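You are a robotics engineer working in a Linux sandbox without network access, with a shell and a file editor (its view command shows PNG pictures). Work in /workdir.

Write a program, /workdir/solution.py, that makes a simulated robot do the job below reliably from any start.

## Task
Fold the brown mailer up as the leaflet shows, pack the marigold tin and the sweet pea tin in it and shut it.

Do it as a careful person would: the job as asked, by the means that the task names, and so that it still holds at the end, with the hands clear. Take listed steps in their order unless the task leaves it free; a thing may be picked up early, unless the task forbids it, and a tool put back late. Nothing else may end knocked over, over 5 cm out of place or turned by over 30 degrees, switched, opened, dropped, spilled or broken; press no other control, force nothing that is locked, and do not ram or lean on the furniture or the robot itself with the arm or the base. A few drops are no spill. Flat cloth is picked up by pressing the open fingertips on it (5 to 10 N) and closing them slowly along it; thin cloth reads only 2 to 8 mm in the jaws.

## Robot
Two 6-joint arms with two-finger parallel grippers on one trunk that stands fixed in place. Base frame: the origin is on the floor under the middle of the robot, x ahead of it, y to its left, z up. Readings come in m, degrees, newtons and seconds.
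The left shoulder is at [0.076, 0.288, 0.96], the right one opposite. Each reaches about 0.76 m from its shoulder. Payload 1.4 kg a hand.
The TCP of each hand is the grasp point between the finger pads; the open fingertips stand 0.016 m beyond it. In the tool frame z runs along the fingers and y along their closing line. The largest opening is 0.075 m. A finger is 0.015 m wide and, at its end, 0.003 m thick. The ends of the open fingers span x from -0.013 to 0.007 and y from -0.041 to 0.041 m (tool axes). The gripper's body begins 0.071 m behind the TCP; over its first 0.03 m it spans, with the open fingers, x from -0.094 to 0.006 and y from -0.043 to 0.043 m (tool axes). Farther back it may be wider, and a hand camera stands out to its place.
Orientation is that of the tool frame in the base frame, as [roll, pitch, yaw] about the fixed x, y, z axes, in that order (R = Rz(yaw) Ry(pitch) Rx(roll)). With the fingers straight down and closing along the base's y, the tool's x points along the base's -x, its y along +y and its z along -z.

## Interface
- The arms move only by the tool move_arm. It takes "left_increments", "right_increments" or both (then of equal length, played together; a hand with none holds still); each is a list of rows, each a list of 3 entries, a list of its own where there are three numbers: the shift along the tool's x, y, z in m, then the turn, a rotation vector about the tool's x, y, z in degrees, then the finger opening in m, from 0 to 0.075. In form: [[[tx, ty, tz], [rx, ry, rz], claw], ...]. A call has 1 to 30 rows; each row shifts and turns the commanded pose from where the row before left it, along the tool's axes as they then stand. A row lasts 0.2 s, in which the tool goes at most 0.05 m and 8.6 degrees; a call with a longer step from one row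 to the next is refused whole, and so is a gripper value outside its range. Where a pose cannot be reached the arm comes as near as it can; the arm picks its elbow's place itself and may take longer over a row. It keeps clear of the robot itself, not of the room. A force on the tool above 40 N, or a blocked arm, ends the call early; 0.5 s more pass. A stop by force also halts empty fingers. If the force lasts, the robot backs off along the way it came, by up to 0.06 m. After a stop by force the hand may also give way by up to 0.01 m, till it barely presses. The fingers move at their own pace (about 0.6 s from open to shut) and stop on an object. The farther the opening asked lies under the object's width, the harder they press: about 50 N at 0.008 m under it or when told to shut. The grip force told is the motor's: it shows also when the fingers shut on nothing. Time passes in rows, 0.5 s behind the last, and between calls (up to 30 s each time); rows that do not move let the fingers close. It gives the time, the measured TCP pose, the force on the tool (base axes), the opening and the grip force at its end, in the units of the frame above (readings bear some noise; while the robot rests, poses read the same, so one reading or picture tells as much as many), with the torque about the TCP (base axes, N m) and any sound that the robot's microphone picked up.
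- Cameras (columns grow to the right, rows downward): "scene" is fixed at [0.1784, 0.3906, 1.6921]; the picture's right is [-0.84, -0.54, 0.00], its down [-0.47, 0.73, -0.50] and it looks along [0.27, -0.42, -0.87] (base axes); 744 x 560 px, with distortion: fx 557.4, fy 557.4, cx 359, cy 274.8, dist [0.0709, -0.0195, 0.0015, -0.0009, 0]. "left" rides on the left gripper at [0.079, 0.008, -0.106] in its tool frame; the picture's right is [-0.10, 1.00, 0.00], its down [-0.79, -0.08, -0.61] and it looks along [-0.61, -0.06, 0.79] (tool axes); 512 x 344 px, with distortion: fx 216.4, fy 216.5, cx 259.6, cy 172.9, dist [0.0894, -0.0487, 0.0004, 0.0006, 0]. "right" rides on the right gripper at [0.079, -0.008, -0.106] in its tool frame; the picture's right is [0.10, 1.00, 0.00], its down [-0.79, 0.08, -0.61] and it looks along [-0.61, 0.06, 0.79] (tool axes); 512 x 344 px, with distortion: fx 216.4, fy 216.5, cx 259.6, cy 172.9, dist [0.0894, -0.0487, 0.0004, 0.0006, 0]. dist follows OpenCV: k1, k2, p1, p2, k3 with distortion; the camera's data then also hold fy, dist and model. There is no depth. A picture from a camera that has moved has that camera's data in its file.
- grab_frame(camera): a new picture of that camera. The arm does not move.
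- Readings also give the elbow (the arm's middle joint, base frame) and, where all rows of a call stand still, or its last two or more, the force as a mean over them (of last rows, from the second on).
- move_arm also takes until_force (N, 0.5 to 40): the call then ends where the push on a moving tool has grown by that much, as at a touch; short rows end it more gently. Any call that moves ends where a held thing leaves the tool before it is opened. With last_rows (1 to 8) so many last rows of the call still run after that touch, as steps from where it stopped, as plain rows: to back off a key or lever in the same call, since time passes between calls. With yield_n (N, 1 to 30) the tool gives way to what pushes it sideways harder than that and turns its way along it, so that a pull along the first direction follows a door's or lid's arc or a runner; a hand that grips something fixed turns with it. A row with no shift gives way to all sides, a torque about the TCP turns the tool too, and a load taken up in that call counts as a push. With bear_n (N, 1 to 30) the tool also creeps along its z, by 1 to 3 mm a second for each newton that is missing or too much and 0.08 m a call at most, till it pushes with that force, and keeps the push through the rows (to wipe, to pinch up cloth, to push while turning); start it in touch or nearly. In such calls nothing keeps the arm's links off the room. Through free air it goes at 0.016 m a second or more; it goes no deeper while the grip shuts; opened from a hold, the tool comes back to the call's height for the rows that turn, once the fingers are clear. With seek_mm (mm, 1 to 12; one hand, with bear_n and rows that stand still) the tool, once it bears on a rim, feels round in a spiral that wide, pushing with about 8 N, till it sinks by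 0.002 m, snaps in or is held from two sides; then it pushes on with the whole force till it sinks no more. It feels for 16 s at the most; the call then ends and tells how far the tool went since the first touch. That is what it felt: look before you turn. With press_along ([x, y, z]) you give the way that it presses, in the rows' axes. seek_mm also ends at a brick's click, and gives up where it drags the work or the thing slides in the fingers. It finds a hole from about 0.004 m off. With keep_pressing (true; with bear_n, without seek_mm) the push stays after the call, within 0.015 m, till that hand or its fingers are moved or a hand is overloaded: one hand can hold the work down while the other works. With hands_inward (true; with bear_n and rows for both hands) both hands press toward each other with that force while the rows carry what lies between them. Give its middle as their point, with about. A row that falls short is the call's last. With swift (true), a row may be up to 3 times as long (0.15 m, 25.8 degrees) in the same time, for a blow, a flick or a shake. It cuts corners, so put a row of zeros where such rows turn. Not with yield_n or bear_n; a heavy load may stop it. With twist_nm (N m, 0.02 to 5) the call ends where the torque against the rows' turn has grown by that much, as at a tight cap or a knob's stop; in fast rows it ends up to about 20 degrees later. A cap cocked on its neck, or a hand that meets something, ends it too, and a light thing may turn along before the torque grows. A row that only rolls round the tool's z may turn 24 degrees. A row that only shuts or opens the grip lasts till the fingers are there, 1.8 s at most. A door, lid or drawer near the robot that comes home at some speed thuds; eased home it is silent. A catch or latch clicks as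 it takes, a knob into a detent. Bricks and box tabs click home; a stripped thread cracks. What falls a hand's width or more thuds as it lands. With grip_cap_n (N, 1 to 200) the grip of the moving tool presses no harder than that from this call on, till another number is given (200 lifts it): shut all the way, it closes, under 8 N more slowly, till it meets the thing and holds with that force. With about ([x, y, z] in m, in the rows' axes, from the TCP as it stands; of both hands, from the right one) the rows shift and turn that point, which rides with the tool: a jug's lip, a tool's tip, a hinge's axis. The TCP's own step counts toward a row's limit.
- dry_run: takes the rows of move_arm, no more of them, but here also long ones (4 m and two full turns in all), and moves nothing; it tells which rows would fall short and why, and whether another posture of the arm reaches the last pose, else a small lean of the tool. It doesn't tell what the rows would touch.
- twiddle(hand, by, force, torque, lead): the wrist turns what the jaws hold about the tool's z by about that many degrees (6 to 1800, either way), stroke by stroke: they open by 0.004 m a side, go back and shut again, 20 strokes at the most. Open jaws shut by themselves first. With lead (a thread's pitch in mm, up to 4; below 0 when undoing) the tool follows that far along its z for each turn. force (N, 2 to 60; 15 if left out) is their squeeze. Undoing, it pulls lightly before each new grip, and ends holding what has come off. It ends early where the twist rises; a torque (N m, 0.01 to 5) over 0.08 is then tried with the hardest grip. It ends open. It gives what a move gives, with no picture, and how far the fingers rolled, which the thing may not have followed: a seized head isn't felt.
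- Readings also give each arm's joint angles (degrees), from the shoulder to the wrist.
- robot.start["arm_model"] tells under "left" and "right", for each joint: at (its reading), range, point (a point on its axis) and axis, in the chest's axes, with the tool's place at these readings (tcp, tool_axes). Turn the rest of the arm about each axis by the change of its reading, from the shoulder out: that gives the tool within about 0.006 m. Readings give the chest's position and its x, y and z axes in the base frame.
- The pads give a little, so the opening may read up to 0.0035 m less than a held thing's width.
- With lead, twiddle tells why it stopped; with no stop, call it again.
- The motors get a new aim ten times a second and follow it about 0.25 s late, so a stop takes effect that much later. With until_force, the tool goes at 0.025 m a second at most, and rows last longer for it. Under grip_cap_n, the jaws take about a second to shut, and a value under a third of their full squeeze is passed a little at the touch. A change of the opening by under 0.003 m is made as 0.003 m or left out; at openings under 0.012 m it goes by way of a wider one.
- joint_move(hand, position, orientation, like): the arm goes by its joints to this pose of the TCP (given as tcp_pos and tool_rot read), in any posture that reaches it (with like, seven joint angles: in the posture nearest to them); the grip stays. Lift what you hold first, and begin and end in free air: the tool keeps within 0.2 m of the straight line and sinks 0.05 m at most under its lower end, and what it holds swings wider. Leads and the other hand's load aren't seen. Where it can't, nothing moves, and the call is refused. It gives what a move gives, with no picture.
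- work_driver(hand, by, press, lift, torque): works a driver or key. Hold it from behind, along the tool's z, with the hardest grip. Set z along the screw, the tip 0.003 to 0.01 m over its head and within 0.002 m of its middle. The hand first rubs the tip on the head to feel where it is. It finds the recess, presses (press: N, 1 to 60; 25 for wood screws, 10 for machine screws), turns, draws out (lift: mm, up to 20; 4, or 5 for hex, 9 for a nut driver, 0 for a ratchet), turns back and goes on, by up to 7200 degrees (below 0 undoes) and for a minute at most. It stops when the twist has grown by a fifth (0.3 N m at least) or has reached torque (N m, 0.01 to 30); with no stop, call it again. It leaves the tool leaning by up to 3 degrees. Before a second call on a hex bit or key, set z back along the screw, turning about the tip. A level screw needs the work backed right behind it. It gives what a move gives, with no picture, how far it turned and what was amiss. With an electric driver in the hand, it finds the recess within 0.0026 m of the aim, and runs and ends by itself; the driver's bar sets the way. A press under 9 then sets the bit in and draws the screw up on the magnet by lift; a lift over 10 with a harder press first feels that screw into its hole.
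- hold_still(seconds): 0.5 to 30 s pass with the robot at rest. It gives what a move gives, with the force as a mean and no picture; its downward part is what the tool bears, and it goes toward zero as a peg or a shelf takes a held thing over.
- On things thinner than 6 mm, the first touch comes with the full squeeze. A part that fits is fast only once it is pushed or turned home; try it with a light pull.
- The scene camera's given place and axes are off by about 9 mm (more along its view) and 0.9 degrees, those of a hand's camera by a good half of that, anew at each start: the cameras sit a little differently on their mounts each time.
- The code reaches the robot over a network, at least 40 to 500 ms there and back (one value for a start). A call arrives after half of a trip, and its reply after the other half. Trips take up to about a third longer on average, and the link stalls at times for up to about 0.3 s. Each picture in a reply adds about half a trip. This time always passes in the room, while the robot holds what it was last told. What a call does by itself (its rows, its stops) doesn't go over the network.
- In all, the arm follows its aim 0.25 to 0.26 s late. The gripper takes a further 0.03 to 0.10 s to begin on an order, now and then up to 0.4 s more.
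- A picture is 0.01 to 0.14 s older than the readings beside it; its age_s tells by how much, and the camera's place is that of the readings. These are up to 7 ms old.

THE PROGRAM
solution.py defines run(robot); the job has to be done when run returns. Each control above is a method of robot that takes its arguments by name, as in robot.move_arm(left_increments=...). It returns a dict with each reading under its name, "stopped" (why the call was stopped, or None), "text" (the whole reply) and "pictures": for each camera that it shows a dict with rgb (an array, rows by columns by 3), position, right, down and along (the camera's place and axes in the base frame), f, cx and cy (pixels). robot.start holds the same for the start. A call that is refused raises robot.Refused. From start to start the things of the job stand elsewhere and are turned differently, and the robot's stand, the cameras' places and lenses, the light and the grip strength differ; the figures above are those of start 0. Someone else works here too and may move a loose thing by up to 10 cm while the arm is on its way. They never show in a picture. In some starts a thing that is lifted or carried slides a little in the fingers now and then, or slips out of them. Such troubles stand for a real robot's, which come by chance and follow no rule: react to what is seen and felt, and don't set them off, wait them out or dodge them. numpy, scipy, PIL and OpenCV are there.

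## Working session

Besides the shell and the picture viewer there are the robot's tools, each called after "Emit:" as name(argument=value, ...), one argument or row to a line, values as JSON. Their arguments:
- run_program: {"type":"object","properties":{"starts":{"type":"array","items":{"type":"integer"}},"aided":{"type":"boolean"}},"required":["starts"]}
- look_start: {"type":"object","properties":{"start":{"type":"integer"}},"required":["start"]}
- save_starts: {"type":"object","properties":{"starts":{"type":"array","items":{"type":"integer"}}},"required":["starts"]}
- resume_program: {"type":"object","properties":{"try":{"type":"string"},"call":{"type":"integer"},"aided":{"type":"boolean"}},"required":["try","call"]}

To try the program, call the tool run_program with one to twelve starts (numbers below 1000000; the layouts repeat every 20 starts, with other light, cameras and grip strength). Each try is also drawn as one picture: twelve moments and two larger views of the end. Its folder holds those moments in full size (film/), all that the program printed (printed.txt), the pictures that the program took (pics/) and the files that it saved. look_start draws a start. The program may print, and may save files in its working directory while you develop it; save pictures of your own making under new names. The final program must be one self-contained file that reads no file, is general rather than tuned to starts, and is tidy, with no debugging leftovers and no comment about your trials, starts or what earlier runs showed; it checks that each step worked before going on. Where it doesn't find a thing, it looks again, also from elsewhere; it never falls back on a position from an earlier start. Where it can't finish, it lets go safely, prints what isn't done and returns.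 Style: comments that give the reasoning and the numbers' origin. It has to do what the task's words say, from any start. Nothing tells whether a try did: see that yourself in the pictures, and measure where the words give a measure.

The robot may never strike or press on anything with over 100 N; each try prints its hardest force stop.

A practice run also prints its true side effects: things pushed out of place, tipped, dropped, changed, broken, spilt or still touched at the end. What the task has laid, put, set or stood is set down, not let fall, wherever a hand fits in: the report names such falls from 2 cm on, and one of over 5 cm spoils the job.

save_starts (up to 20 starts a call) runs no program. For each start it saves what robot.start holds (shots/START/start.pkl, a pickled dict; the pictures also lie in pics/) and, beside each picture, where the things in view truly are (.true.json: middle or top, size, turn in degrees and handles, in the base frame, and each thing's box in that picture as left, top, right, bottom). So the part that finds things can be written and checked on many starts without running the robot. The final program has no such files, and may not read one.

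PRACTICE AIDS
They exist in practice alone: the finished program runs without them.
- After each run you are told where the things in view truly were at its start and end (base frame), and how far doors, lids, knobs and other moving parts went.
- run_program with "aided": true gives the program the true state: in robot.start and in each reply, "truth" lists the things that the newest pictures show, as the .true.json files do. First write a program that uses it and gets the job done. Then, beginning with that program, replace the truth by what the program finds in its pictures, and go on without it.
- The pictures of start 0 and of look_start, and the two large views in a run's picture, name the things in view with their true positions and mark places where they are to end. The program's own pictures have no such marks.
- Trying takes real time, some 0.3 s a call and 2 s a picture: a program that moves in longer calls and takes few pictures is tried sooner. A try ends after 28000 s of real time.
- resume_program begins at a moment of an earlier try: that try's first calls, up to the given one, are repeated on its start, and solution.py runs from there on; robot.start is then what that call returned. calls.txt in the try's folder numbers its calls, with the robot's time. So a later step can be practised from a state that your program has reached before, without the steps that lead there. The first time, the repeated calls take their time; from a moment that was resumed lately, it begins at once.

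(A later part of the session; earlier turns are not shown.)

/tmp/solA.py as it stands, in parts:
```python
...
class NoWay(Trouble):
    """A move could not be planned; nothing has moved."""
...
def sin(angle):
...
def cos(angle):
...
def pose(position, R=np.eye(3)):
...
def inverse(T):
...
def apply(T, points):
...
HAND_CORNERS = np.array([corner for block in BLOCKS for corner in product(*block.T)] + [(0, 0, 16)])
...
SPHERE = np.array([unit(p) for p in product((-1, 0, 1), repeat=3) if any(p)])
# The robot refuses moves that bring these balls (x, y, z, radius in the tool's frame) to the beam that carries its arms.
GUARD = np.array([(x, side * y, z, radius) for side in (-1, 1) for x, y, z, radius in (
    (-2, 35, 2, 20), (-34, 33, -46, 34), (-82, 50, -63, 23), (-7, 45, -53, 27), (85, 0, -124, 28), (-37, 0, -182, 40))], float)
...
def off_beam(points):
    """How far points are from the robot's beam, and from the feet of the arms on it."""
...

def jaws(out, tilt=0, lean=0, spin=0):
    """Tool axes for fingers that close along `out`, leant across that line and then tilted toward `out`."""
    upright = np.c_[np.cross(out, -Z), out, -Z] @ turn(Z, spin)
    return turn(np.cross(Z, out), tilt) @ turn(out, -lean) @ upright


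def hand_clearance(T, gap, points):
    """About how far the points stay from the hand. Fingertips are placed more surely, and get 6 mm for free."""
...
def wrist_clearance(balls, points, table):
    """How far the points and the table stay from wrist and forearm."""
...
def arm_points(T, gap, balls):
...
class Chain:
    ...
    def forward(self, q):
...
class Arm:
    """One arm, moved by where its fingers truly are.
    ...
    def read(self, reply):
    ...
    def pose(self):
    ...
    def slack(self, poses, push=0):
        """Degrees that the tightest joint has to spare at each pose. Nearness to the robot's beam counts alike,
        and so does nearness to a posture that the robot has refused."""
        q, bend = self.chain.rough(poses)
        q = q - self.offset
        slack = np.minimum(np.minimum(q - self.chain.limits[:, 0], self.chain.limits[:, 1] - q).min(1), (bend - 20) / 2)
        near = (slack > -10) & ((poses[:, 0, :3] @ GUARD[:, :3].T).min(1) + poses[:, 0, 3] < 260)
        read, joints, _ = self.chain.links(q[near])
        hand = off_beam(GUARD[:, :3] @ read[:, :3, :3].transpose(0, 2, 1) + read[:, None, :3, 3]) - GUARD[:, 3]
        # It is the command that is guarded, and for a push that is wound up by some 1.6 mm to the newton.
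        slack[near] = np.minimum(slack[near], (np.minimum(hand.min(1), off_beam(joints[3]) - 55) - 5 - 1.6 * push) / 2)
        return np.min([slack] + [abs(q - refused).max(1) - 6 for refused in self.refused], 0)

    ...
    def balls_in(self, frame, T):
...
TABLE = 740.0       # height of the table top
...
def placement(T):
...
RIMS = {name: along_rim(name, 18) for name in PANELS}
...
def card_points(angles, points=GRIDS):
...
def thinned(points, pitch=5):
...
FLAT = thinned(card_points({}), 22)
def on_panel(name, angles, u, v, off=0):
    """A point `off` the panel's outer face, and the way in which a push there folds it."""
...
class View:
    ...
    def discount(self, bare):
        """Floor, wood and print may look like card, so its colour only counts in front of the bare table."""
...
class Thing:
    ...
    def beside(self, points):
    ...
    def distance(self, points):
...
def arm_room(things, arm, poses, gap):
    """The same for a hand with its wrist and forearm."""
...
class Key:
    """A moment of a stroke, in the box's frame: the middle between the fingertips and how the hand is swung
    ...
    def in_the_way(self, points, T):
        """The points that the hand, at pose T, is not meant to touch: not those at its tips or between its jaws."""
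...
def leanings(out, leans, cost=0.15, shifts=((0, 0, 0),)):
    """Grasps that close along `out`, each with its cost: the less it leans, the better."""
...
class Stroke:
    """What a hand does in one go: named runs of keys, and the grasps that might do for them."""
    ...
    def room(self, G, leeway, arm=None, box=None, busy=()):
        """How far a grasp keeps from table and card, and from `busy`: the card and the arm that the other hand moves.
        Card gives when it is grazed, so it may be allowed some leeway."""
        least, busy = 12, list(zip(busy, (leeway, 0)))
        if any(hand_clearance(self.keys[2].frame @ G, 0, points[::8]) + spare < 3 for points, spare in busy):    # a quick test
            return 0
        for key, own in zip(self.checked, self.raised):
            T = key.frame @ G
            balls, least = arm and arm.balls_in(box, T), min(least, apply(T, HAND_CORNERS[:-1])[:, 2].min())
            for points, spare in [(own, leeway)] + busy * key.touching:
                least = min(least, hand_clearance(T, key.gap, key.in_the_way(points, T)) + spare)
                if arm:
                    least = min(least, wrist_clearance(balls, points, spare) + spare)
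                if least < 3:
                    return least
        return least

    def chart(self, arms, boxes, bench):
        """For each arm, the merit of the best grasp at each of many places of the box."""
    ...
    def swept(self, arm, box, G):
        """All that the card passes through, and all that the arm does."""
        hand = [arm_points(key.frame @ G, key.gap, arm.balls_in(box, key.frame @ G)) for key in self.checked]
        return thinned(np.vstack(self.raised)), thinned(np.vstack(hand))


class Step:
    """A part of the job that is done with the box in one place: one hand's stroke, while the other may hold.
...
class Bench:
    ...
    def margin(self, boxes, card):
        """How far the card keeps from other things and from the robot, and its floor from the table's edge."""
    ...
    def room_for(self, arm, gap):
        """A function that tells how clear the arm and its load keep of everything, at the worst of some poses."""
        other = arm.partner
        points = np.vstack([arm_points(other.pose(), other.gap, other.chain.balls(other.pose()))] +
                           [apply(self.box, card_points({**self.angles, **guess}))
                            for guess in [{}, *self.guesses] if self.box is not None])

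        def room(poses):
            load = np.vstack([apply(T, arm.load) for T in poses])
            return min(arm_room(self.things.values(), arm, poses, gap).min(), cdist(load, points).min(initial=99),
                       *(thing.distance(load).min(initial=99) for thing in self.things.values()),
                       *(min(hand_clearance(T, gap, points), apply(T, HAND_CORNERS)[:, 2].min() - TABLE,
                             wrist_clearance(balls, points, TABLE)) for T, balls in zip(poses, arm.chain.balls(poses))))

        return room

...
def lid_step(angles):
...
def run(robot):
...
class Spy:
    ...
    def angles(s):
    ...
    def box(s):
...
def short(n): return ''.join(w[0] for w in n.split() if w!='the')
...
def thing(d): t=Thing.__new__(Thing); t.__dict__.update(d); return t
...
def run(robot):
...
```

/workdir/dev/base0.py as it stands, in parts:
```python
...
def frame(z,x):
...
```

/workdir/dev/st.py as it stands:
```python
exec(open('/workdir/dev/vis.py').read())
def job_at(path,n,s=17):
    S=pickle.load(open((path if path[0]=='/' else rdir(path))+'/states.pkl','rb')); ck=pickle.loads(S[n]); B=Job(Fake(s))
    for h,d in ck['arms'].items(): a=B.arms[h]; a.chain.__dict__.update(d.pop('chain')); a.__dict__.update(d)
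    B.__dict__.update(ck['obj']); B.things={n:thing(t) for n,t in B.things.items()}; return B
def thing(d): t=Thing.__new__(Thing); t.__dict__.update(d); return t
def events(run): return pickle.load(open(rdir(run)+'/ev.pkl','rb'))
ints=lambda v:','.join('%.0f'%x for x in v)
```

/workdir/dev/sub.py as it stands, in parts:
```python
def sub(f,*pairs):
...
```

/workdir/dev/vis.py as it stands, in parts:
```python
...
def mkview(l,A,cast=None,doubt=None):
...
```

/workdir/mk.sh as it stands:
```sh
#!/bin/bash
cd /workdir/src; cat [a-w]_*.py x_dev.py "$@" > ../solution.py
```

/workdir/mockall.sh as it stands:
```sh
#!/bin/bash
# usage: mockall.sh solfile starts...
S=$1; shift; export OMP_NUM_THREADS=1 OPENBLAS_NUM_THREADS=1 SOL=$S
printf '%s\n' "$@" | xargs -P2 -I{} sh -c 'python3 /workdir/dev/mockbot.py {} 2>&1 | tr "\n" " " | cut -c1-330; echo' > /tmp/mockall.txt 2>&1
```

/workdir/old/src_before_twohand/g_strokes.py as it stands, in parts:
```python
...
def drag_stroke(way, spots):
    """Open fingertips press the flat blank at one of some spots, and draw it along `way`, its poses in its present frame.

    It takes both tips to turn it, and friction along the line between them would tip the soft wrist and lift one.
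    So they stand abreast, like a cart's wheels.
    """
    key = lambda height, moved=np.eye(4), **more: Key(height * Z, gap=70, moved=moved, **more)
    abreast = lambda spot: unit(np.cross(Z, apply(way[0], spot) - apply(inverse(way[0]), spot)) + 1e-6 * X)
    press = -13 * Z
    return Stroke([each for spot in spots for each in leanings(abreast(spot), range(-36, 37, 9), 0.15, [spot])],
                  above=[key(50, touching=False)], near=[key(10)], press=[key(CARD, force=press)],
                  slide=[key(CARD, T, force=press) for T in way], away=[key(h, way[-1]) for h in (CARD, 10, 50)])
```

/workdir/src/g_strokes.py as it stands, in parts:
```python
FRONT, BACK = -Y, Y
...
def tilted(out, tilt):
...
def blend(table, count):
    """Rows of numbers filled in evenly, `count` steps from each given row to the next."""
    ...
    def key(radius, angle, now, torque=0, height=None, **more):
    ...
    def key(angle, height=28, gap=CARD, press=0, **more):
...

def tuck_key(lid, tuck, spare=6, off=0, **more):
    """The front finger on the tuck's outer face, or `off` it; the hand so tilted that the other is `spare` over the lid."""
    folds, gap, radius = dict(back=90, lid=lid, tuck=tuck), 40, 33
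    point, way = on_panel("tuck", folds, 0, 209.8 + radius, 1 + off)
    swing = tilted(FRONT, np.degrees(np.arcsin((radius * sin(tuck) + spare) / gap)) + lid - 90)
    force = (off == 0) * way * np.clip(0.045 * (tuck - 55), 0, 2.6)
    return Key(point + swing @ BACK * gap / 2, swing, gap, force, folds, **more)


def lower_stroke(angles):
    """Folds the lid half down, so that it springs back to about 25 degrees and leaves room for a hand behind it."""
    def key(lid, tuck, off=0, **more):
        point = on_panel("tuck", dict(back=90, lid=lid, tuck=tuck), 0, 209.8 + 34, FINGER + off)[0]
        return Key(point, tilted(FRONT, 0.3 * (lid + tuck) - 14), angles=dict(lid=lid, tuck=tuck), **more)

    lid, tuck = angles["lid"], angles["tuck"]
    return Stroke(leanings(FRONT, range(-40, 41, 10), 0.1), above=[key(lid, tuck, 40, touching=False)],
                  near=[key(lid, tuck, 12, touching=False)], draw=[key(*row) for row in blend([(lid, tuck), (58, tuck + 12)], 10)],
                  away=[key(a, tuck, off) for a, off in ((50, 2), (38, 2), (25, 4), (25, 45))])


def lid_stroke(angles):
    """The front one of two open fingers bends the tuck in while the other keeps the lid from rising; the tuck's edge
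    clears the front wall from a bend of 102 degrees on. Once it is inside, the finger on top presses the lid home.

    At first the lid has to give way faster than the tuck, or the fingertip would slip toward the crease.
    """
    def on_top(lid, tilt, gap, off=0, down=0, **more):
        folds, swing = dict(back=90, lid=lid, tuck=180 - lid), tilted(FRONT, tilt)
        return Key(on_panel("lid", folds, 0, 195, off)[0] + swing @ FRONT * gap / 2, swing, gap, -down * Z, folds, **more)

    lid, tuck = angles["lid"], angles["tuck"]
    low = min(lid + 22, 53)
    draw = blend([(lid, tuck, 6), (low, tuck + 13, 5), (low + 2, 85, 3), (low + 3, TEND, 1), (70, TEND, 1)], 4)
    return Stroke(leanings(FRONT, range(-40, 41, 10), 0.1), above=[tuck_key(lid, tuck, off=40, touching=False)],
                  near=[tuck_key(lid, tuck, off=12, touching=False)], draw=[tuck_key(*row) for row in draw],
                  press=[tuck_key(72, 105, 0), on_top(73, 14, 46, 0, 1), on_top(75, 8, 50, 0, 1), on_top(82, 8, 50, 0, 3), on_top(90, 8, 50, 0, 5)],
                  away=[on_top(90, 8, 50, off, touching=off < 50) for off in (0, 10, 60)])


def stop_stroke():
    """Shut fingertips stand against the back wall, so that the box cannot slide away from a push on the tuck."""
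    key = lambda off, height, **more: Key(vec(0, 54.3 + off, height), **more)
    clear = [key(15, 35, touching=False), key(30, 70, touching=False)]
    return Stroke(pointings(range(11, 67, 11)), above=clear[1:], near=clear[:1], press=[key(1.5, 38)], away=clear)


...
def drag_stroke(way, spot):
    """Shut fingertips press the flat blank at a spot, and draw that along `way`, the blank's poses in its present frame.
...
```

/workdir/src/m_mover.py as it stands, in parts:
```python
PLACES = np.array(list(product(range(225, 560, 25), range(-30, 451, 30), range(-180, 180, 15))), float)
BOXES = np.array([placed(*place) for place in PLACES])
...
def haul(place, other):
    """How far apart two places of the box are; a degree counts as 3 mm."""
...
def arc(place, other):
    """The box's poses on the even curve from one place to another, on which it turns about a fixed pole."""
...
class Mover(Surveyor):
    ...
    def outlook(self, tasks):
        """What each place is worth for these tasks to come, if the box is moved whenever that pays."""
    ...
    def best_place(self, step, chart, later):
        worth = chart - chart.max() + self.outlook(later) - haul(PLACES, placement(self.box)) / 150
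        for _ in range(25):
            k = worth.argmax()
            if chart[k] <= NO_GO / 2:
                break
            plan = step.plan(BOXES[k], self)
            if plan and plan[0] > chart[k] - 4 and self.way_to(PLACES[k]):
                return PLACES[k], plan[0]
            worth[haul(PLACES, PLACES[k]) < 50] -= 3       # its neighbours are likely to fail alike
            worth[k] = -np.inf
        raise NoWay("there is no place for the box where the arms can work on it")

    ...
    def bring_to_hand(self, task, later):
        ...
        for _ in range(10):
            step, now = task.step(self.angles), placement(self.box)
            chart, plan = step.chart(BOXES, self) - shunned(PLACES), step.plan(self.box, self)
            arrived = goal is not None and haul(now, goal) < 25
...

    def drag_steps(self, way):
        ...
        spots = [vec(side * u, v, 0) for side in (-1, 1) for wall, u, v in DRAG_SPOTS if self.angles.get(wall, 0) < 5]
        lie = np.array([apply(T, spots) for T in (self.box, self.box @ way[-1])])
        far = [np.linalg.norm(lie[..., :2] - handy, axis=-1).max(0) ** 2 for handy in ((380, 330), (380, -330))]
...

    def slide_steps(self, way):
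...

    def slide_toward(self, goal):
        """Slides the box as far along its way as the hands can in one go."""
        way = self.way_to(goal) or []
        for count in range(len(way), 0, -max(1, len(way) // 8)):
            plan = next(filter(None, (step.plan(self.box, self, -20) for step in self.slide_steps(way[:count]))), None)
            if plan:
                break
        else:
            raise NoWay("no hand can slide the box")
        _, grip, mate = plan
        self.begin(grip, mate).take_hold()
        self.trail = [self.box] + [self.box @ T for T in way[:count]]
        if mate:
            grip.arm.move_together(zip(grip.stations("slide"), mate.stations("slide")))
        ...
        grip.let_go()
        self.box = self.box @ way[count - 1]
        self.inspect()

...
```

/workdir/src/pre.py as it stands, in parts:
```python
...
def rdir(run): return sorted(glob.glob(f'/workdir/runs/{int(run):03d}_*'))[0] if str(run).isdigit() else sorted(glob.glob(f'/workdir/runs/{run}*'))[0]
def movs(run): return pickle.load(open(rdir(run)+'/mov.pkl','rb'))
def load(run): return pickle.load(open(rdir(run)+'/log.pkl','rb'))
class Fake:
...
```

```bash
cd /workdir; cat > /tmp/e.py <<'E'
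exec(open('/workdir/dev/sub.py').read())
s=open('/workdir/src/g_strokes.py').read()
a=s.index('def tuck_key'); b=s.index('def lower_stroke')
s=s[:a]+'''def tuck_key(lid, tuck, spare=6, off=0, **more):
    """The front finger on the tuck's outer face, or `off` it; the hand so tilted that the other is `spare` over the lid."""
    folds, gap, radius = dict(back=90, lid=lid, tuck=tuck), 40, 33
    point, way = on_panel("tuck", folds, 0, 209.8 + radius, 1 + off)
    swing = tilted(FRONT, np.degrees(np.arcsin((radius * sin(tuck) + spare) / gap)) + lid - 90)
    push = (off == 0) * np.clip(0.045 * (tuck - 55), 0, 2.6)
    # Past a right angle that push tends to open the lid, which the other finger, 55 mm from the hinge, has to make up for.
    down = (tuck > 90) * max(45 - push * (radius + 104.4 * cos(tuck)), 0) / 55
    return Key(point + swing @ BACK * gap / 2, swing, gap, push * way + down * on_panel("lid", folds, 0, 0)[1], folds, **more)


'''+s[b:]
a=s.index('def lid_stroke'); b=s.index('def stop_stroke')
s=s[:a]+'''def lid_stroke(angles):
    """The front one of two open fingers bends the tuck in while the other keeps the lid from rising. Once the tuck
    is inside, the front finger rises over the wall and lets it go, and the finger on top presses the lid home.

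    At first the lid has to give way faster than the tuck, or the fingertip would slip toward the crease. The tuck's
    edge clears the front wall from a bend of 102 degrees on; 130 is aimed at, as each mm of play costs two.
    """
    def on_top(lid, tilt, gap, down, off=0, **more):
        folds, swing = dict(back=90, lid=lid, tuck=min(180 - lid, 105)), tilted(FRONT, tilt)
        return Key(on_panel("lid", folds, 0, 160, off)[0] + swing @ FRONT * gap / 2, swing, gap, -down * Z, folds, **more)

    lid, tuck = angles["lid"], angles["tuck"]
    low = min(lid + 22, 53)
    draw = blend([(lid, tuck, 6), (low, tuck + 13, 5), (low + 2, max(tuck + 20, 85), 3), (low + 3, 130, 1), (72, 130, 1)], 4)
    return Stroke(leanings(FRONT, range(-40, 41, 10), 0.1), above=[tuck_key(lid, tuck, off=40, touching=False)],
                  near=[tuck_key(lid, tuck, off=12, touching=False)], draw=[tuck_key(*row) for row in draw],
                  press=[on_top(72, 12, 46, 1.5), on_top(72, 3, 66, 1.5), on_top(82, 1, 66, 3), on_top(91, 0, 66, 6)],
                  away=[on_top(90, 0, 66, 0, off, touching=off < 50) for off in (0, 10, 60)])


'''+s[b:]
open('/workdir/src/g_strokes.py','w').write(s)
sub('a_hand.py',('''def jaws(out,''','''def guard_at(poses):
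    return GUARD[:, :3] @ poses[:, :3, :3].transpose(0, 2, 1) + poses[:, None, :3, 3]


def arms_apart(one, other):
    """How far the guarded hand of each arm keeps from the other's wrist; an arm is given as poses and their balls."""
    return min((np.linalg.norm(guard_at(poses)[:, :, None] - balls[:, 2], axis=-1) - GUARD[:, 3:]).min() - 52
               for (poses, _), (_, balls) in ((one, other), (other, one)))


def jaws(out,'''),("to the beam that carries its arms.","to its beam or its other wrist."))
sub('b_arm.py',("off_beam(GUARD[:, :3] @ read[:, :3, :3].transpose(0, 2, 1) + read[:, None, :3, 3])","off_beam(guard_at(read))"))
sub('f_plan.py',('''least, busy = 12, list(zip(busy, (leeway, 0)))''','''least, other, busy = 12, busy[2:], list(zip(busy, (leeway, 0)))'''),
('''                if least < 3:
                    return least
''','''                if least < 3:
                    return least
            if other and key.touching:
                least = min(least, arms_apart((T[None], balls[None]), other))
'''),
('''        """All that the card passes through, and all that the arm does."""
        hand = [arm_points(key.frame @ G, key.gap, arm.balls_in(box, key.frame @ G)) for key in self.checked]
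        return thinned(np.vstack(self.raised)), thinned(np.vstack(hand))''','''        """All that the card passes through and all that the arm does, as points; then the arm's poses and balls."""
        poses = np.array([key.frame @ G for key in self.checked])
        balls = arm.balls_in(box, poses)
        hand = [arm_points(T, key.gap, own) for key, T, own in zip(self.checked, poses, balls)]
        return thinned(np.vstack(self.raised)), thinned(np.vstack(hand)), poses, balls'''))
sub('h_bench.py',('''        other = arm.partner
        points = np.vstack([arm_points(other.pose(), other.gap, other.chain.balls(other.pose()))] +''','''        other = arm.partner.pose()[None], arm.partner.chain.balls(arm.partner.pose()[None])
        points = np.vstack([arm_points(other[0][0], arm.partner.gap, other[1][0])] +'''),
('''            load = np.vstack([apply(T, arm.load) for T in poses])
            return min(arm_room(self.things.values(), arm, poses, gap).min(), cdist(load, points).min(initial=99),
                       *(thing.distance(load).min(initial=99) for thing in self.things.values()),
                       *(min(hand_clearance(T, gap, points), apply(T, HAND_CORNERS)[:, 2].min() - TABLE,
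                             wrist_clearance(balls, points, TABLE)) for T, balls in zip(poses, arm.chain.balls(poses))))''','''            load, balls = np.vstack([apply(T, arm.load) for T in poses]), arm.chain.balls(poses)
            return min(arm_room(self.things.values(), arm, poses, gap).min(), cdist(load, points).min(initial=99),
                       *(thing.distance(load).min(initial=99) for thing in self.things.values()), arms_apart((poses, balls), other),
                       *(min(hand_clearance(T, gap, points), apply(T, HAND_CORNERS)[:, 2].min() - TABLE,
                             wrist_clearance(own, points, TABLE)) for T, own in zip(poses, balls)))'''))
sub('m_mover.py',('''        worth = chart - chart.max() + self.outlook(later) - haul(PLACES, placement(self.box)) / 150
''','''        worth = chart - chart.max() + self.outlook(later) - haul(PLACES, placement(self.box)) / 150
        for arm in self.arms.values() if self.angles.get("back", 0) < 70 else ():      # it takes both hands to fetch it back
            worth -= np.interp(cdist(PLACES[:, :2], arm.chain.points[:1, :2])[:, 0], (620, 760), (0, 8))
'''),
('''            chart, plan = step.chart(BOXES, self) - shunned(PLACES), step.plan(self.box, self)''','''            margin = min(6, self.margin(self.box[None], card_points(self.angles, RIMS))[0] - 5)       # no worse than it lies
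            chart, plan = step.chart(BOXES, self) - shunned(PLACES), step.plan(self.box, self, margin)'''),
('''        for count in range(len(way), 0, -max(1, len(way) // 8)):
            plan = next(filter(None, (step.plan(self.box, self, -20) for step in self.slide_steps(way[:count]))), None)
            if plan:
                break
        else:
            raise NoWay("no hand can slide the box")
''','''        ways = [way[:count] for count in range(len(way), 0, -max(1, len(way) // 8))]
        choices = chain(((way, step) for way in ways for step in self.slide_steps(way)), self.fetch_steps())
        for way, step in choices:
            plan = step.plan(self.box, self, -20)
            if plan:
                break
        else:
            raise NoWay("no hand can slide the box")
'''),("for T in way[:count]]\n        if mate","for T in way]\n        if mate"),("self.box @ way[count - 1]","self.box @ way[-1]"),
('''    def slide_toward(self, goal):''','''    def fetch_steps(self):
        """A flat blank that lies too far out for both hands is drawn toward the middle by one, and may turn as it likes."""
        now = placement(self.box)
        if self.angles.get("back", 0) < 30 and abs(now[1]) > 250:
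            for x in (0, -40, 40):
                way = arc(now, now + (x, -100 * np.sign(now[1]), 0))
                if self.margin(way[-1:], FLAT)[0] > 10:
                    way = list(inverse(self.box) @ way)
                    yield way, Step(self.angles, drag_stroke(way, 35 * Y))

    def slide_toward(self, goal):'''))
E
python3 /tmp/e.py; ./mk.sh z1.py; cp solution.py /tmp/solA.py; (nohup ./mockall.sh /tmp/solA.py 1 14 >/dev/null 2>&1 &) ; cat > /tmp/g2.py <<'E'
exec(open('/workdir/dev/st.py').read())
for run,s,n in(('080_start17',17,1150),('080_start0',0,1109)):
    B=job_at(run,n,s)
    for a in B.arms.values(): a.refused=[]
    st=lid_step(B.angles)
    for B.leeway in(0,5,12):
        p=st.plan(B.box,B); print(run,B.leeway,p and (round(p[0]),p[1].arm.hand),'card',[round(st.stroke.room(G,B.leeway)) for G in st.stroke.grasps],(st.chart(BOXES,B)>0).sum())
    G=st.stroke.grasps[8]
    print([(round(k.angles['lid']),round(k.angles['tuck']),round(hand_clearance(k.frame@G,k.gap,k.in_the_way(o,k.frame@G)))) for k,o in zip(st.stroke.checked,st.stroke.raised)])
E
OMP_NUM_THREADS=1 python3 /tmp/g2.py
```

```text
080_start17 0 (4, 'right') card [-6, -3, 2, 5, -4, 6, -4, 6, 6, 6, 6, 5, 6, -4, 5, 2, 5, -6] 587
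080_start17 5 (9, 'right') card [-1, 2, 1, 10, 1, 11, 1, 11, 11, 11, 11, 10, 11, 1, 10, 1, 10, -1] 929
080_start17 12 (10, 'right') card [6, 9, 8, 12, 8, 12, 8, 12, 12, 12, 12, 12, 12, 8, 12, 8, 12, 6] 1052
[(30, 47, 37), (30, 47, 37), (30, 47, 19), (36, 51, 13), (52, 60, 13), (54, 79, 13), (55, 108, 13), (59, 130, 6), (72, 130, 6), (72, 105, 7), (91, 89, 16), (90, 90, 37)]
080_start0 0 (5, 'left') card [-6, -3, 2, 5, -4, 6, -4, 6, 6, 6, 6, 5, 6, -4, 5, 2, 5, -6] 638
080_start0 5 (10, 'left') card [-1, 2, 1, 10, 1, 11, 1, 11, 11, 11, 11, 10, 11, 1, 10, 1, 10, -1] 988
080_start0 12 (11, 'left') card [6, 9, 8, 12, 8, 12, 8, 12, 12, 12, 12, 12, 12, 8, 12, 8, 12, 6] 1107
[(26, 52, 37), (26, 52, 37), (26, 52, 19), (32, 55, 13), (48, 65, 13), (50, 80, 13), (51, 108, 13), (57, 130, 6), (72, 130, 6), (72, 105, 7), (91, 89, 16), (90, 90, 37)]
```

```bash
cd /workdir; ./mk.sh y_ck.py z1.py; cat > /tmp/c1.py <<'E'
exec(open('/workdir/dev/st.py').read())
import re
for s in(0,9,17):
    t=open(f'/workdir/runs/080_start{s}/story.txt').read().split('\n')
    print(s); print('\n'.join(l[:170] for l in t if re.match(r'\d+ (rbw|rfw|f..ei)',l)))
E
python3 /tmp/c1.py
```

```text
0
215 rbw ;to 375,60,15 ;l 0 ;16 0.89 | slid65 ;l 10 ;19 0.88 b=93 l=-9 lbe=-41 rbe=-41 |
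265 rfw ;r 10 ;22 0.85 f=91 lfe=-37 rfe=-37 |
291 flbei ;to 350,60,-90 ;l 0 ;24 0.84 | ;to 350,60,-90 ;l 0 ;26 0.88 b=90 | ;l 0 ;29 0.86 b=83 lbe=76 |
344 flfei ;l 8 ;32 0.87 lfe=0 | slid33
369 flfei ;l 8 ;35 0.88 f=83 lfe=78 |
392 frbei ;r 5 ;38 0.83 b=77 rbe=76 |
417 frfei ;r 8 ;41 0.87 rfe=83 |
9
209 rbw ;to 350,90,15 ;l 0~5 ;15 0.90 | ;to 350,90,15 ;l 0~5 ;18 0.92 | slid69 ;l 20~5 ;21 0.90 b=89 l=-10 lbe=-38 rbe=-38 |
277 rfw ;r 10 ;24 0.88 f=90 lfe=-37 rfe=-37 |
304 flbei ;to 350,120,-90 ;l 0 ;26 0.89 | ;l 0 ;29 0.83 b=83 lbe=79 |
346 flfei ;l 8 ;32 0.88 lfe=-1 | slid36
368 flfei ;l 0 ;35 0.84 lfe=5 | slid34
393 flfei ;to 350,60,-120 ;l 0 ;37 0.80 | ;l 0 ;40 0.81 f=83 lfe=80 |
432 frbei ;to 425,90,-105 ;l 0 ;42 0.77 f=88 rbe=-29 | ;to 425,90,-105 ;l 0 ;44 0.85 | ;r 0 ;47 0.83 b=70 rbe=75 |
487 frfei ;r 0 ;50 0.86 f=81 rfe=78 |
17
188 rbw ;to 375,30,0 ;l 0 ;13 0.93 | slid41 ;to 375,30,0 ;l 0 ;16 0.92 | slid42 ;to 375,30,0 ;l 0 ;19 0.91 | slid22 ;l 10 ;22 0.84 b=89 l=-8 lbe=-38 rbe=-38 |
275 rfw ;r 0 ;25 0.84 f=90 lfe=-37 rfe=-37 |
300 flbei ;to 375,30,-90 ;l 0 ;27 0.84 | ;to 375,30,-90 ;l 0 ;29 0.85 b=86 | ;l 0 ;32 0.81 lbe=74 |
354 flfei ;l 0 ;35 0.84 lfe=5 | slid28
380 flfei ;l 8 ;38 0.85 f=83 lfe=79 |
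403 frbei ;r 0 ;41 0.81 b=72 rbe=76 |
427 frfei ;r 8 ;44 0.86 f=79 rfe=81 |
```

Emit:
resume_program(
  try="080_start17",
  call=1150,
  aided=true,
)

```text
start 17: the program ran to its end; ended at 3074 s after 24 calls; force stops 0; side effects: none; picture: runs/084_start17/film.png
truly, at the start (base frame, m): brown mailer middle [0.356, 0.076, 0.741], turned -77.0 degrees; marigold tin middle [0.4, -0.254, 0.764], turned -82.0 degrees; brown mailer inside top [0.36, 0.076, 0.742], turned -77.0 degrees; sweet pea tin middle [0.49, -0.235, 0.764], turned -74.0 degrees; brown mailer front wall middle [0.279, 0.058, 0.741], turned to 0.0 degrees (shut 90.0, open 0.0); brown mailer left front ear middle [0.256, 0.162, 0.741], turned to -0.0 degrees (shut 90.0, open 0.0); brown mailer left outer wall middle [0.331, 0.185, 0.741], turned to -0.0 degrees (shut 90.0, open 0.0); brown mailer left wall top middle [0.324, 0.212, 0.741], turned to 0.0 degrees (shut 90.0, open 0.0); brown mailer back wall middle [0.434, 0.094, 0.741], turned to -0.0 degrees (shut 90.0, open 0.0); brown mailer left back ear middle [0.408, 0.197, 0.741], turned to 0.0 degrees (shut 90.0, open 0.0); brown mailer right front ear middle [0.304, -0.046, 0.741], turned to -0.0 degrees (shut 90.0, open 0.0); brown mailer right outer wall middle [0.381, -0.034, 0.741], turned to -0.0 degrees (shut 90.0, open 0.0); brown mailer left inner wall middle [0.318, 0.239, 0.741], turned to 0.0 degrees (shut 90.0, open 0.0); seed tin board middle [0.445, -0.244, 0.745], turned -78.0 degrees; brown mailer right wall top middle [0.388, -0.061, 0.741], turned to 0.0 degrees (shut 90.0, open 0.0); brown mailer right back ear middle [0.456, -0.011, 0.741], turned to 0.0 degrees (shut 90.0, open 0.0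)
truly, at the end (base frame, m): seed tin board middle [0.445, -0.244, 0.745], turned -78.0 degrees
truly, parts that move: brown mailer front wall turns from 90 (shut) to 0 (open) degrees: 0 at the start, 0 to 91 on the way, 89.7 at the end; brown mailer left front ear turns from 90 (shut) to 0 (open) degrees: -0 at the start, -0 to -0 on the way, -0 at the end; brown mailer left outer wall turns from 90 (shut) to 0 (open) degrees: -0 at the start, -0 to 89.5 on the way, 89.5 at the end; brown mailer left wall top turns from 90 (shut) to 0 (open) degrees: 0 at the start, 0 to 87.5 on the way, 87.5 at the end; brown mailer back wall turns from 90 (shut) to 0 (open) degrees: -0 at the start, -0 to 91 on the way, 90.8 at the end; brown mailer left back ear turns from 90 (shut) to 0 (open) degrees: 0 at the start, 0 to 0 on the way, 0 at the end; brown mailer right front ear turns from 90 (shut) to 0 (open) degrees: -0 at the start, -0 to -0 on the way, -0 at the end; brown mailer right outer wall turns from 90 (shut) to 0 (open) degrees: -0 at the start, -0 to 89.5 on the way, 89.5 at the end
DONE 1174 calls, cpu 4 again: {'flfei': 2, 'sbw': 2, 'sfw': 4, 'rlf': 3, 'rrfi': 7, 'frw': 2} help 0
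```

```bash
cd /workdir; cat runs/084_start17/story.txt; cat > /tmp/c1.py <<'E'
exec(open('/workdir/dev/st.py').read())
import re
def moves(run,pat,lim=99,det=False):
    s=int(run.split('start')[1]); M=movs(run); E=events(run)
    for l in open(rdir(run)+'/story.txt').read().split('\n'):
        if not re.match(r'\d+ '+pat,l): continue
        n0=int(l.split()[0]); B=job_at(run,n0,s); S=sorted(pickle.load(open(rdir(run)+'/states.pkl','rb'))); n1=min([k for k in S if k>n0]+[1e9])
        ev=[e for e in E if n0<e['n']<n1]; aims=[e for e in ev if e['kind']=='aim']
        if not aims: continue
        e=aims[-1]; ins=ev[-1]; box=e['got'][0]; o=[]
        m=[m for m in M if m['n']<e['n']][-1]
        for h,a in B.arms.items():
            a.refused=[]; a.read(m['r']); T=inverse(box)@a.pose(); o.append('%s %s z%s'%(h[0],ints(apply(T,16*Z)),ints(10*T[:3,2])))
        print(run[4:],n0,l.split()[1],'err',ints(placement(inverse(box)@e['true'][0])),'moved',ints(placement(inverse(e['true'][0])@ins['true'][0])),*o)
        if det:
          for m in M:
            if e['n']<m['n']<ins['n']:
                o=[]
                for h,a in B.arms.items():
                    a.read(m['r']); T=inverse(box)@a.pose(); A=inverse(box)@a.chain.forward(m['aim'][h]+a.offset)
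                    o.append('%s %s off %s F %s g%.0f'%(h[0],ints(apply(T,16*Z)),ints(apply(T,16*Z)-apply(A,16*Z)),ints(box[:3,:3].T@a.force),a.gap))
                print('   ',m['n'],m['hand'][0][0] if m['hand'] else '',' | '.join(o))
if __name__=='__main__':
  for s in(0,9,17): moves(f'080_start{s}','f..ei')
  moves('080_start17','flfei',det=True) if 0 else None
E
cp /tmp/c1.py dev/mv.py; OMP_NUM_THREADS=1 python3 /tmp/c1.py
```

```text
1150 sl ;r 20 ;2 0.87 l=91 t=88 |
DONE
start0 291 flbei err -2,2,-0 moved 1,0,0 l -471,-47,199 z-0,-0,-10 r 47,14,2 z-0,2,-10
start0 344 flfei err -3,1,-0 moved 9,12,-10 l -474,-47,199 z-0,0,-10 r 65,-20,2 z-2,3,-9
start0 369 flfei err -2,-0,0 moved 0,0,-0 l -463,-144,203 z-0,0,-10 r 66,-19,3 z-2,-0,-10
start0 392 frbei err -1,3,-0 moved 0,0,-0 l -45,-15,3 z2,1,-10 r 581,36,201 z0,0,-10
start0 417 frfei err 1,2,-0 moved -1,-1,-0 l -21,-18,4 z2,3,-9 r 584,34,203 z0,0,-10
start9 304 flbei err 1,1,-0 moved 0,0,-0 l -413,-51,198 z0,0,-10 r 51,14,1 z-0,2,-10
start9 346 flfei err -1,-0,-0 moved 14,12,-11 l -415,-54,197 z-0,0,-10 r 68,-20,1 z-2,3,-9
start9 368 flfei err -1,0,0 moved 15,13,-10 l -411,-141,200 z-0,-0,-10 r 68,-18,2 z-4,-0,-9
start9 393 flfei err -1,0,0 moved 1,-0,-0 l -384,-275,200 z-0,0,-10 r 48,-13,2 z-3,-2,-9
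start9 432 frbei err -2,2,0 moved -1,-0,0 l -44,16,2 z1,2,-10 r 628,45,197 z-0,-0,-10
start9 487 frfei err -1,-1,0 moved 0,0,0 l -44,-18,2 z1,2,-10 r 632,45,200 z0,0,-10
start17 300 flbei err 1,-1,-0 moved 1,-1,-0 l -501,-73,195 z0,-0,-10 r 48,14,0 z-0,2,-10
start17 354 flfei err 0,-1,-0 moved 4,13,-8 l -504,-74,197 z-0,-0,-10 r 70,13,-1 z-2,3,-9
start17 380 flfei err 1,-0,-0 moved 0,0,0 l -490,-158,195 z0,0,-10 r 65,-19,2 z-2,-1,-10
start17 403 frbei err -0,-0,-1 moved -1,-1,0 l -22,-15,4 z0,4,-9 r 560,-9,197 z-0,0,-10
start17 427 frfei err 2,-1,-0 moved -1,-1,0 l -20,-17,3 z1,2,-10 r 563,-12,196 z-0,-0,-10
```

```bash
cd /workdir; cat src/d_fit.py | cut -c1-200; cat /tmp/mockall.txt
```

```text
NAMES = list(PANELS)
HINGES = NAMES[1:]
LABEL_CORNER = vec(-200, -110)


def panel_labels():
    """A map of the flat blank, 2 pixels to the mm, with each panel's number; -1 is no card."""
    labels = np.full((750, 800), -1, np.int32)
    for k, name in enumerate(NAMES):
        cv2.fillPoly(labels, [np.round(2 * (corners(name)[:, :2] - LABEL_CORNER)).astype(np.int32)], k)
    return labels


LABELS = panel_labels()


def label_at(points):
    u, v = np.moveaxis(np.round(2 * (np.clip(points[..., :2], LABEL_CORNER, (199, 264)) - LABEL_CORNER)).astype(int), -1, 0)
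    return LABELS[v, u]


def descends(name, hinge):
    return name is not None and (name == hinge or descends(PANELS[name][0], hinge))


def edge_samples(pitch=4):
    """Points along all edges, creases counted once: the panel, the point, the way out, and the panel next to it."""
    samples = []
    for k, name in enumerate(NAMES):
        rim = corners(name)
        sense = np.sign(np.cross(rim, np.roll(rim, -1, 0))[:, 2].sum())
        for a, b in zip(rim, np.roll(rim, -1, 0)):
            count, out = round(np.linalg.norm(b - a) / pitch), sense * np.cross(unit(b - a), Z)
            for point in a + np.outer((np.arange(count) + 0.5) / max(count, 1), b - a):
                beside = label_at(point + 2.5 * out)
                if beside < 0 or PANELS[NAMES[beside]][0] != name:
                    samples.append((k, point, out, beside))
    return map(np.array, zip(*samples))


EDGE_PANEL, EDGE_POINT, EDGE_OUT, EDGE_BESIDE = edge_samples()
MOVED_BY = np.array([[descends(name, hinge) for hinge in HINGES] for name in NAMES])[EDGE_PANEL]


class Shape:
    """The box in one state, in the base frame."""

    def __init__(self, box, angles):
        self.box, self.angles = box, angles
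        self.poses = box @ np.array(list(panel_poses(angles).values()))
        level = self.poses[:, :3, 2] @ self.poses[:, :3, 2].T > cos(20)
        self.used = (EDGE_BESIDE < 0) | ~level[EDGE_PANEL, EDGE_BESIDE]       # a flat crease or slit hardly shows
        T = self.poses[EDGE_PANEL[self.used]]
        self.points = (T[:, :3, :3] @ EDGE_POINT[self.used, :, None])[..., 0] + T[:, :3, 3]
        self.out, self.normal = (T[:, :3, :3] @ EDGE_OUT[self.used, :, None])[..., 0], T[:, :3, 2]

    def hits(self, eye, points):
        """For each panel and each ray from the eye: how far behind the ray's point it meets the panel, else nan."""
        R, origin = self.poses[:, :3, :3], self.poses[:, None, :3, 3]
        start, rays = (eye - origin) @ R, (points - eye) @ R
        reach = (CARD / 2 - start[..., 2]) / np.where(rays[..., 2] == 0, 1e-9, rays[..., 2])
        met = (reach > 0) & (label_at(start + reach[..., None] * rays) == np.arange(len(R))[:, None])
        return np.where(met, (reach - 1) * np.linalg.norm(points - eye, axis=1), np.nan)

    def edges(self, view, reach):
        """Looks across each visible edge, up to `reach` pixels either way, for where the picture has it.

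        Returns which samples these are, their pixels per mm across the edge (as a vector in the base frame),
        how many pixels further out the edge is seen, and how clearly, from 0 to 1.
        """
        eye = view.camera[:3, 3]
        at = view.pixels(self.points)
        seen = np.nonzero((read_at(view.known, at) > 0.5) & ((self.points - eye) @ view.camera[:3, 2] > 40))[0]
        seen = seen[~(self.hits(eye, self.points[seen]) < -1.2).any(0)]
        points, at, out = self.points[seen], at[seen], self.out[seen]
        rate = np.stack([view.pixels(points + 0.1 * axis) - at for axis in (X, Y, Z)], -1) / 0.1
        along = (rate @ np.cross(out, self.normal[seen])[..., None])[..., 0]
        across = along[:, ::-1] * [1, -1] / (np.linalg.norm(along, axis=1, keepdims=True) + 1e-9)
        slope = (across[:, None] @ rate)[:, 0]
        sense = np.where((slope * out).sum(1) < 0, -1, 1)[:, None]
        across, slope = across * sense, slope * sense
        at = at + across * CARD / 2 * abs((slope * self.normal[seen]).sum(1, keepdims=True))
        beyond = points + 3 * slope / (slope ** 2).sum(1, keepdims=True)
        inner = ~np.isnan(self.hits(eye, beyond)).all(0)      # there is more card behind, so only its shade differs
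        steps = np.arange(-reach - 2, reach + 2.1, 0.5)
        lines = at[:, None] + steps[:, None] * across[:, None]
        card, light, known = (read_at(image, lines) for image in (view.card, view.light, view.known))
        drop = np.where(inner[:, None], abs(light[:, 1:-5] - light[:, 5:-1]) / 0.22 * (np.minimum(card[:, :-6], card[:, 6:]) > 0),
                        (card[:, :-6] - card[:, 6:]) / 1.3) * (np.minimum(known[:, :-6], known[:, 6:]) > 0.9)
        peaks = (drop[:, 1:-1] >= drop[:, :-2]) & (drop[:, 1:-1] >= drop[:, 2:])
        offsets = steps[4:-4]
        clear = np.clip(drop[:, 1:-1], 0, 1) * peaks * (1 - 0.5 * (offsets / reach) ** 2)
        k, rows = clear.argmax(1), np.arange(len(seen))
        a, b, c = (drop[rows, k + i] for i in range(3))
        finer = np.clip(0.25 * (c - a) / np.maximum(2 * b - a - c, 1e-6), -0.25, 0.25)
        size = np.minimum(np.linalg.norm(along, axis=1) * 4 / 2.5, 1)      # samples under 2.5 pixels apart tell less
        judged = known[:, [len(steps) // 2 - 4, len(steps) // 2 + 4]].min(1) > 0.5
        # Shades differ all over the card, so an inner edge is only told from its neighbours at close range.
        return seen, slope, offsets[k] + finer, clear[rows, k], size * judged * np.where(inner, 0.6 * (reach < 7), 1)

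    def outline(self, view):
        """The pixels that the box covers."""
        mask = np.zeros(view.light.shape, np.uint8)
        for T, rim in zip(self.poses, RIMS.values()):
            points = apply(T, rim)
            points = points[(points - view.camera[:3, 3]) @ view.camera[:3, 2] > 15]
            if len(points) > 2:
                cv2.fillPoly(mask, [np.round(4 * np.clip(view.pixels(points), -3000, 3000)).astype(np.int32)], 1, shift=2)
        return mask

    def score(self, views, reach=3):
        """How well the views bear this state out: card under its outline, and edges where it has them."""
        total = 0
        for view in views:
            clear, weight = self.edges(view, reach)[3:]
            total += (weight * (clear - 0.4)).sum() + cv2.sumElems(view.evidence * self.outline(view))[0] / 25
        return total

    def rates(self, seen, slope):
        """Pixels across each edge per unit of the box's x, y and yaw and of each fold angle."""
        points = self.points[seen]
        pivots = np.array([self.box[:3, 3]] + [apply(T, (*PANELS[name][1], CARD / 2)) for name, T in zip(HINGES, self.poses[1:])])
        axes = np.array([Z] + [T[:3, :3] @ PANELS[name][2] for name, T in zip(HINGES, self.poses[1:])])
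        turns = np.radians((np.cross(axes, points[:, None] - pivots) * slope[:, None]).sum(2))
        return np.c_[slope[:, :2], turns[:, 0], turns[:, 1:] * MOVED_BY[self.used][seen]]


def fit(shape, views, doubt, reaches=(8, 5, 3, 2, 2)):
    """Draws the model's edges onto the pictures' by least squares, and lets each camera give by its own doubt.

    `doubt` says how far x, y, yaw and each fold angle may be off. Returns the new shape, the covariance of all
    that was fitted, and the views with their cameras set right.
    """
    views, count = [copy(view) for view in views], len(doubt)
    cameras, place = [view.camera for view in views], placement(shape.box)
    first = np.array([shape.angles.get(name, 0) for name in HINGES])
    prior = np.concatenate([doubt] + [view.doubt for view in views]) ** -2.0
    change = np.zeros(len(prior))
    for reach in reaches:
        normal, pull = np.diag(prior), -prior * change
        for k, view in enumerate(views):
            seen, slope, miss, clear, weight = shape.edges(view, reach)
            rates = np.zeros((len(seen), len(prior)))
            rates[:, :count] = shape.rates(seen, slope)
            rates[:, count + 6 * k:][:, :6] = -np.c_[slope, np.radians(np.cross(shape.points[seen] - view.camera[:3, 3], slope))]
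            # Neighbouring samples err alike, so each counts as good to 1.5 pixels only.
            weight = weight * np.clip(2 * clear - 0.3, 0, 1) / (1 + (2.5 * miss / reach) ** 2) / 1.5 ** 2
            normal, pull = normal + rates.T @ (weight[:, None] * rates), pull + rates.T @ (weight * miss)
        change += np.linalg.solve(normal, pull)
        shape = Shape(placed(*place + change[:3]), {name: angle for name, angle in zip(HINGES, first + change[3:count])
                                                      if name in shape.angles})
        for view, camera, six in zip(views, cameras, change[count:].reshape(-1, 6)):
            view.camera = nudge(camera, six)
    return shape, np.linalg.inv(normal), views


def search(views, image, points, place, spans, steps, signs=1):
    """Tries a pattern of points all round a place. Returns where the images that `image` draws from the views
    are highest at the points (lowest, where the sign is negative), and the sum of each view's mean there."""
    xs, ys, yaws = (at + np.arange(-span, span + 0.1, step) for at, span, step in zip(place, spans, steps))
    images, spots = [image(view) for view in views], grid(xs, ys, TABLE)[:, :, None]
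    shares = np.array([sum((read_at(image, view.pixels(spots + points @ turn(Z, yaw).T)) * signs).mean(2)
                           for view, image in zip(views, images)) for yaw in yaws])
    yaw, x, y = np.unravel_index(shares.argmax(), shares.shape)
    return vec(xs[x], ys[y], yaws[yaw]), shares.max()


DONE 475 calls, cpu 135 again: {} help 0  mock 14 sim 1218 s, 446 calls, 29 pics, cpu 143 s 

DONE 587 calls, cpu 167 again: {} help 0  mock 1 sim 1460 s, 559 calls, 28 pics, cpu 175 s 
```

```bash
cd /workdir; for s in 0 9 17; do echo $s; grep -E '^[0-9]+ (s.w|r.f|r.fi) ' runs/080_start$s/story.txt | sed 's/;! the \(left\|right\) arm stopped[^]]*]/;!STOP/g' | cut -c1-190; done
```

```text
0
439 sbw ;l 40 ;43 0.83 b=92 |
456 sfw ;r 24 ;!STOP ;45 0.86 |
468 sfw ;l 24 ;47 0.78 f=91 |
483 sfw ;l 24 ;49 0.84 |
498 rlf ;l 18 ;52 0.82 f=83 b=82 lo=46 lt=12 li=18 |
521 rlfi ;l 18 ;55 0.82 lo=90 lt=79 li=100 lfe=89 lbe=89 | li-12 lfe+5 HELP
553 rlfi ;l 24 ;58 0.83 | lt-22 lfe+6 HELP
584 rrf ;r 18 ;!STOP ;61 0.76 | lt+12
616 rrf ;r 12 ;66 0.77 ro=7 | f+6 b+6 l-8 lt+12 rw-9
641 rrf ;r 12 ;69 0.73 ro=46 rt=12 ri=14 rbe=80 | lt+12
667 rrfi ;to 350,90,-90 ;l 0 ;71 0.80 f=89 | lw-6 ;r 12 ;!STOP ;73 0.78 | lw-5
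698 rrfi ;r 12 ;!STOP ;75 0.80 | lw-6
714 rrfi ;to 350,30,-75 ;l 0 ;77 0.77 | lt+12 ;r 12 ;!STOP ;79 0.77 | lw-6
747 rrfi ;to 350,-30,-90 ;l 0 ;81 0.74 | rw-6 ;r 12 ;!STOP ;83 0.73 | rw-7
779 rrfi ;to 425,-30,-90 ;l 0 ;85 0.76 rfe=86 | ;r 12 ;[click, click] ;88 0.77 b=87 ro=90 rt=88 ri=92 rfe=90 rbe=89 |
822 rrfi ;to 425,60,-90 ;l 0 ;90 0.76 | ;r 18 ;93 0.79 |
9
510 sbw ;l 40 ;52 0.76 b=90 |
525 sfw ;l 24 ;54 0.77 f=90 |
540 sfw ;l 24 ;56 0.77 |
555 sfw ;l 24 ;58 0.79 |
570 sfw ;to 325,60,-120 ;l 0 ;60 0.84 b=87 | ;to 325,60,-120 ;l 0 ;62 0.81 | ;l 16 ;64 0.77 | f-10
619 sfw ;l 24 ;66 0.80 | f-6
636 rlf ;l 18 ;69 0.79 f=84 b=81 lo=47 lt=17 li=13 |
662 rlfi ;l 24 ;72 0.81 lo=51 lt=40 li=66 | lfe-31 lbe-29 HELP
691 rlfi ;l 24 ;75 0.82 li=70 | lfe-58 lbe+6 HELP
721 rlfi ;to 300,60,-105 ;l 0 ;77 0.84 f=89 lfe=86 | ;to 300,60,-105 ;l 0 ;79 0.80 | ;l 18 ;!STOP ;81 0.83 |
768 rlfi ;to 325,210,-90 ;l 0 ;!STOP ;83 0.80 |
780 rlfi ;to 325,30,-135 ;l 0 ;!STOP ;85 0.81 |
792 rlfi ;to 325,30,-135 ;l 0 ;!STOP ;87 0.81 |
804 rlfi ;to 325,30,-135 ;l 0 ;!STOP ;89 0.81 |
816 rlfi ;to 325,30,-135 ;l 0 ;!STOP ;91 0.80 |
17
451 sbw ;l 48 ;46 0.80 b=89 |
469 sfw ;l 24 ;48 0.76 f=89 |
484 sfw ;l 24 ;50 0.76 |
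499 sfw ;l 24 ;52 0.77 b=86 |
514 sfw ;to 400,30,-75 ;l 0 ;54 0.87 | ;l 16 ;56 0.87 |
546 rlf ;l 18 ;!STOP ;58 0.85 |
562 rlf ;l 18 ;!STOP ;60 0.85 |
579 rlf ;to 350,120,-90 ;l 0 ;62 0.87 | ;l 18 ;65 0.83 f=83 b=78 lo=46 lt=13 li=15 |
619 sbw ;l 48 ;67 0.81 b=88 lo=42 lbe=84 |
636 rlfi ;l 24 ;[click, click] ;70 0.81 f=87 lo=90 lt=88 li=92 lfe=89 lbe=89 | lfe+7 lbe+6
670 rrf ;r 18 ;73 0.78 ro=46 rt=18 ri=12 rfe=84 rbe=84 |
692 rrfi ;r 12 ;!STOP ;75 0.76 |
708 rrfi ;r 12 ;!STOP ;77 0.77 |
724 rrfi ;to 375,60,-90 ;l 0 ;79 0.78 | ;r 18 ;[click, click] ;82 0.76 ro=90 rt=89 ri=92 rfe=90 rbe=90 |
772 rrfi ;to 350,0,-75 ;l 0 ;84 0.81 | ;r 24 ;!STOP ;86 0.80 |
804 rrfi ;to 400,-30,-90 ;l 0 ;88 0.77 | ;r 18 ;91 0.76 |
847 rrfi ;to 350,180,-75 ;l 0 ;93 0.78 f=90 | ;r 18 ;!STOP ;95 0.81 |
880 rrfi ;to 450,30,-90 ;l 0 ;97 0.76 | ;r 18 ;100 0.78 |
```

```bash
cd /workdir; cat >> dev/st.py <<'E'
def ev_views(run,k,_c={}):
    if run not in _c: _c[run]=(load(run),events(run))
    L,E=_c[run]; e=E[k]; s=int(run.split('start')[1]); A={h:Arm(Fake(s),h) for h in('left','right')}; V=[]
    things=[thing(t) for t in e['things'].values()]
    for l in L[e['first']:e['last']]:
        v=mkview(l,A,l.get('cast'),l.get('doubt')); v.name=l['cam']
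        v.discount(lambda spots: np.all([spots[:,0]>e['edge'],np.linalg.norm(spots[:,:2]-(350,100),axis=1)<650]+[t.beside(spots)>12 for t in things],0)); V.append(v)
    return e,V
E
cat > /tmp/d1.py <<'E'
exec(open('/workdir/dev/st.py').read())
for run,ks in(('080_start17',(44,46,48,50,52,56,65,70,73,82,91)),('080_start0',(41,43,47,49,52,55,58,88)),('080_start9',(52,54,56,58,64,69,72,75))):
    E=events(run)
    for k in ks:
        e=E[k]; box,A=e['true']; b,G=e['got']
        print(run[9:],k,short(e['task']),'%.2f'%e['agree'][0],'d',ints(placement(inverse(box)@b)),' '.join('%s %.0f%+.0f'%(short(n),A[n],G[n]-A[n]) for n in G if n in A and (abs(G[n]-A[n])>2.5 or n in('front','back'))))
E
OMP_NUM_THREADS=1 python3 /tmp/d1.py
```

```text
17 44 ftrfei 0.86 d -1,-0,0 f 79+1 b 72+0
17 46 stbw 0.80 d -0,1,-0 f 79-0 b 89+0 ri 8+3
17 48 stfw 0.76 d -2,0,1 f 89-15 b 87+0
17 50 stfw 0.76 d -2,1,0 f 88-14 b 87+0
17 52 stfw 0.77 d -2,1,1 f 87-13 b 86+0
17 56 stfw 0.87 d -0,-1,0 f 91+0 b 84+1 t 15+3
17 65 rtlf 0.83 d -1,1,1 f 83-0 b 78+0 lt 13-19 li 15+18
17 70 rtlfi 0.81 d -1,1,-0 f 87+0 b 87+1 lbe 89+6 lfe 89+7 lt 88-16 li 92+20
17 73 rtrf 0.78 d 0,1,-0 f 87+3 b 87+3 l -8-4 rt 18+6 ri 12-5 rw -1-4
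17 82 rtrfi 0.76 d -1,1,0 f 90+0 b 89+1 rbe 90-4 rt 89-31 ri 92+8
17 91 rtrfi 0.76 d -1,1,1 f 90+0 b 89+1 rbe 90+21 rfe 90+24 rt 88-31 ri 92+5
0 41 ftrfei 0.87 d 0,-1,0 f 80+1 b 77+0 li 14-3
0 43 stbw 0.83 d 2,1,0 f 80+0 b 92+0 lbe 77+3
0 47 stfw 0.78 d 1,1,0 f 91-11 b 90+1 lbe 76+3
0 49 stfw 0.84 d 1,2,0 f 89-3 b 90+1 lbe 76+5
0 52 rtlf 0.82 d 1,2,0 f 83-0 b 82+0
0 55 rtlfi 0.82 d 0,0,-0 f 84+0 b 84+0 lbe 89+7 lfe 89+5 lt 79-20 li 100+8
0 58 rtlfi 0.83 d 0,-0,-0 f 84+0 b 84+0 lbe 89+8 lfe 89+6 lt 78-22 li 101+11
0 88 rtrfi 0.77 d -0,-0,0 f 89+1 b 87+3 l -9-4 rbe 89+21 rfe 90-6 rt 88-43 ri 92+17 rw 0-6 lt 78+12 li 101-11 lw -0-3
9 52 stbw 0.76 d -1,2,-0 f 81-0 b 90+0
9 54 stfw 0.77 d 1,1,0 f 90-13 b 89+1
9 56 stfw 0.77 d 1,1,-0 f 88-12 b 88+1
9 58 stfw 0.79 d 1,1,-0 f 89-14 b 88+1 rfe 78-3 lfe 80+4
9 64 stfw 0.77 d 0,1,0 f 91-10 b 86+1
9 69 rtlf 0.79 d -1,1,0 f 84-2 b 81+0 lt 17+10 li 13-10
9 72 rtlfi 0.81 d 1,2,-0 f 83-2 b 83+1 lbe 81-29 lfe 82-31 lt 40+9 li 66-9
9 75 rtlfi 0.82 d 1,1,-0 f 82-2 b 82+1 lbe 81+6 lfe 81-58 lt 40+13 li 70-12
```

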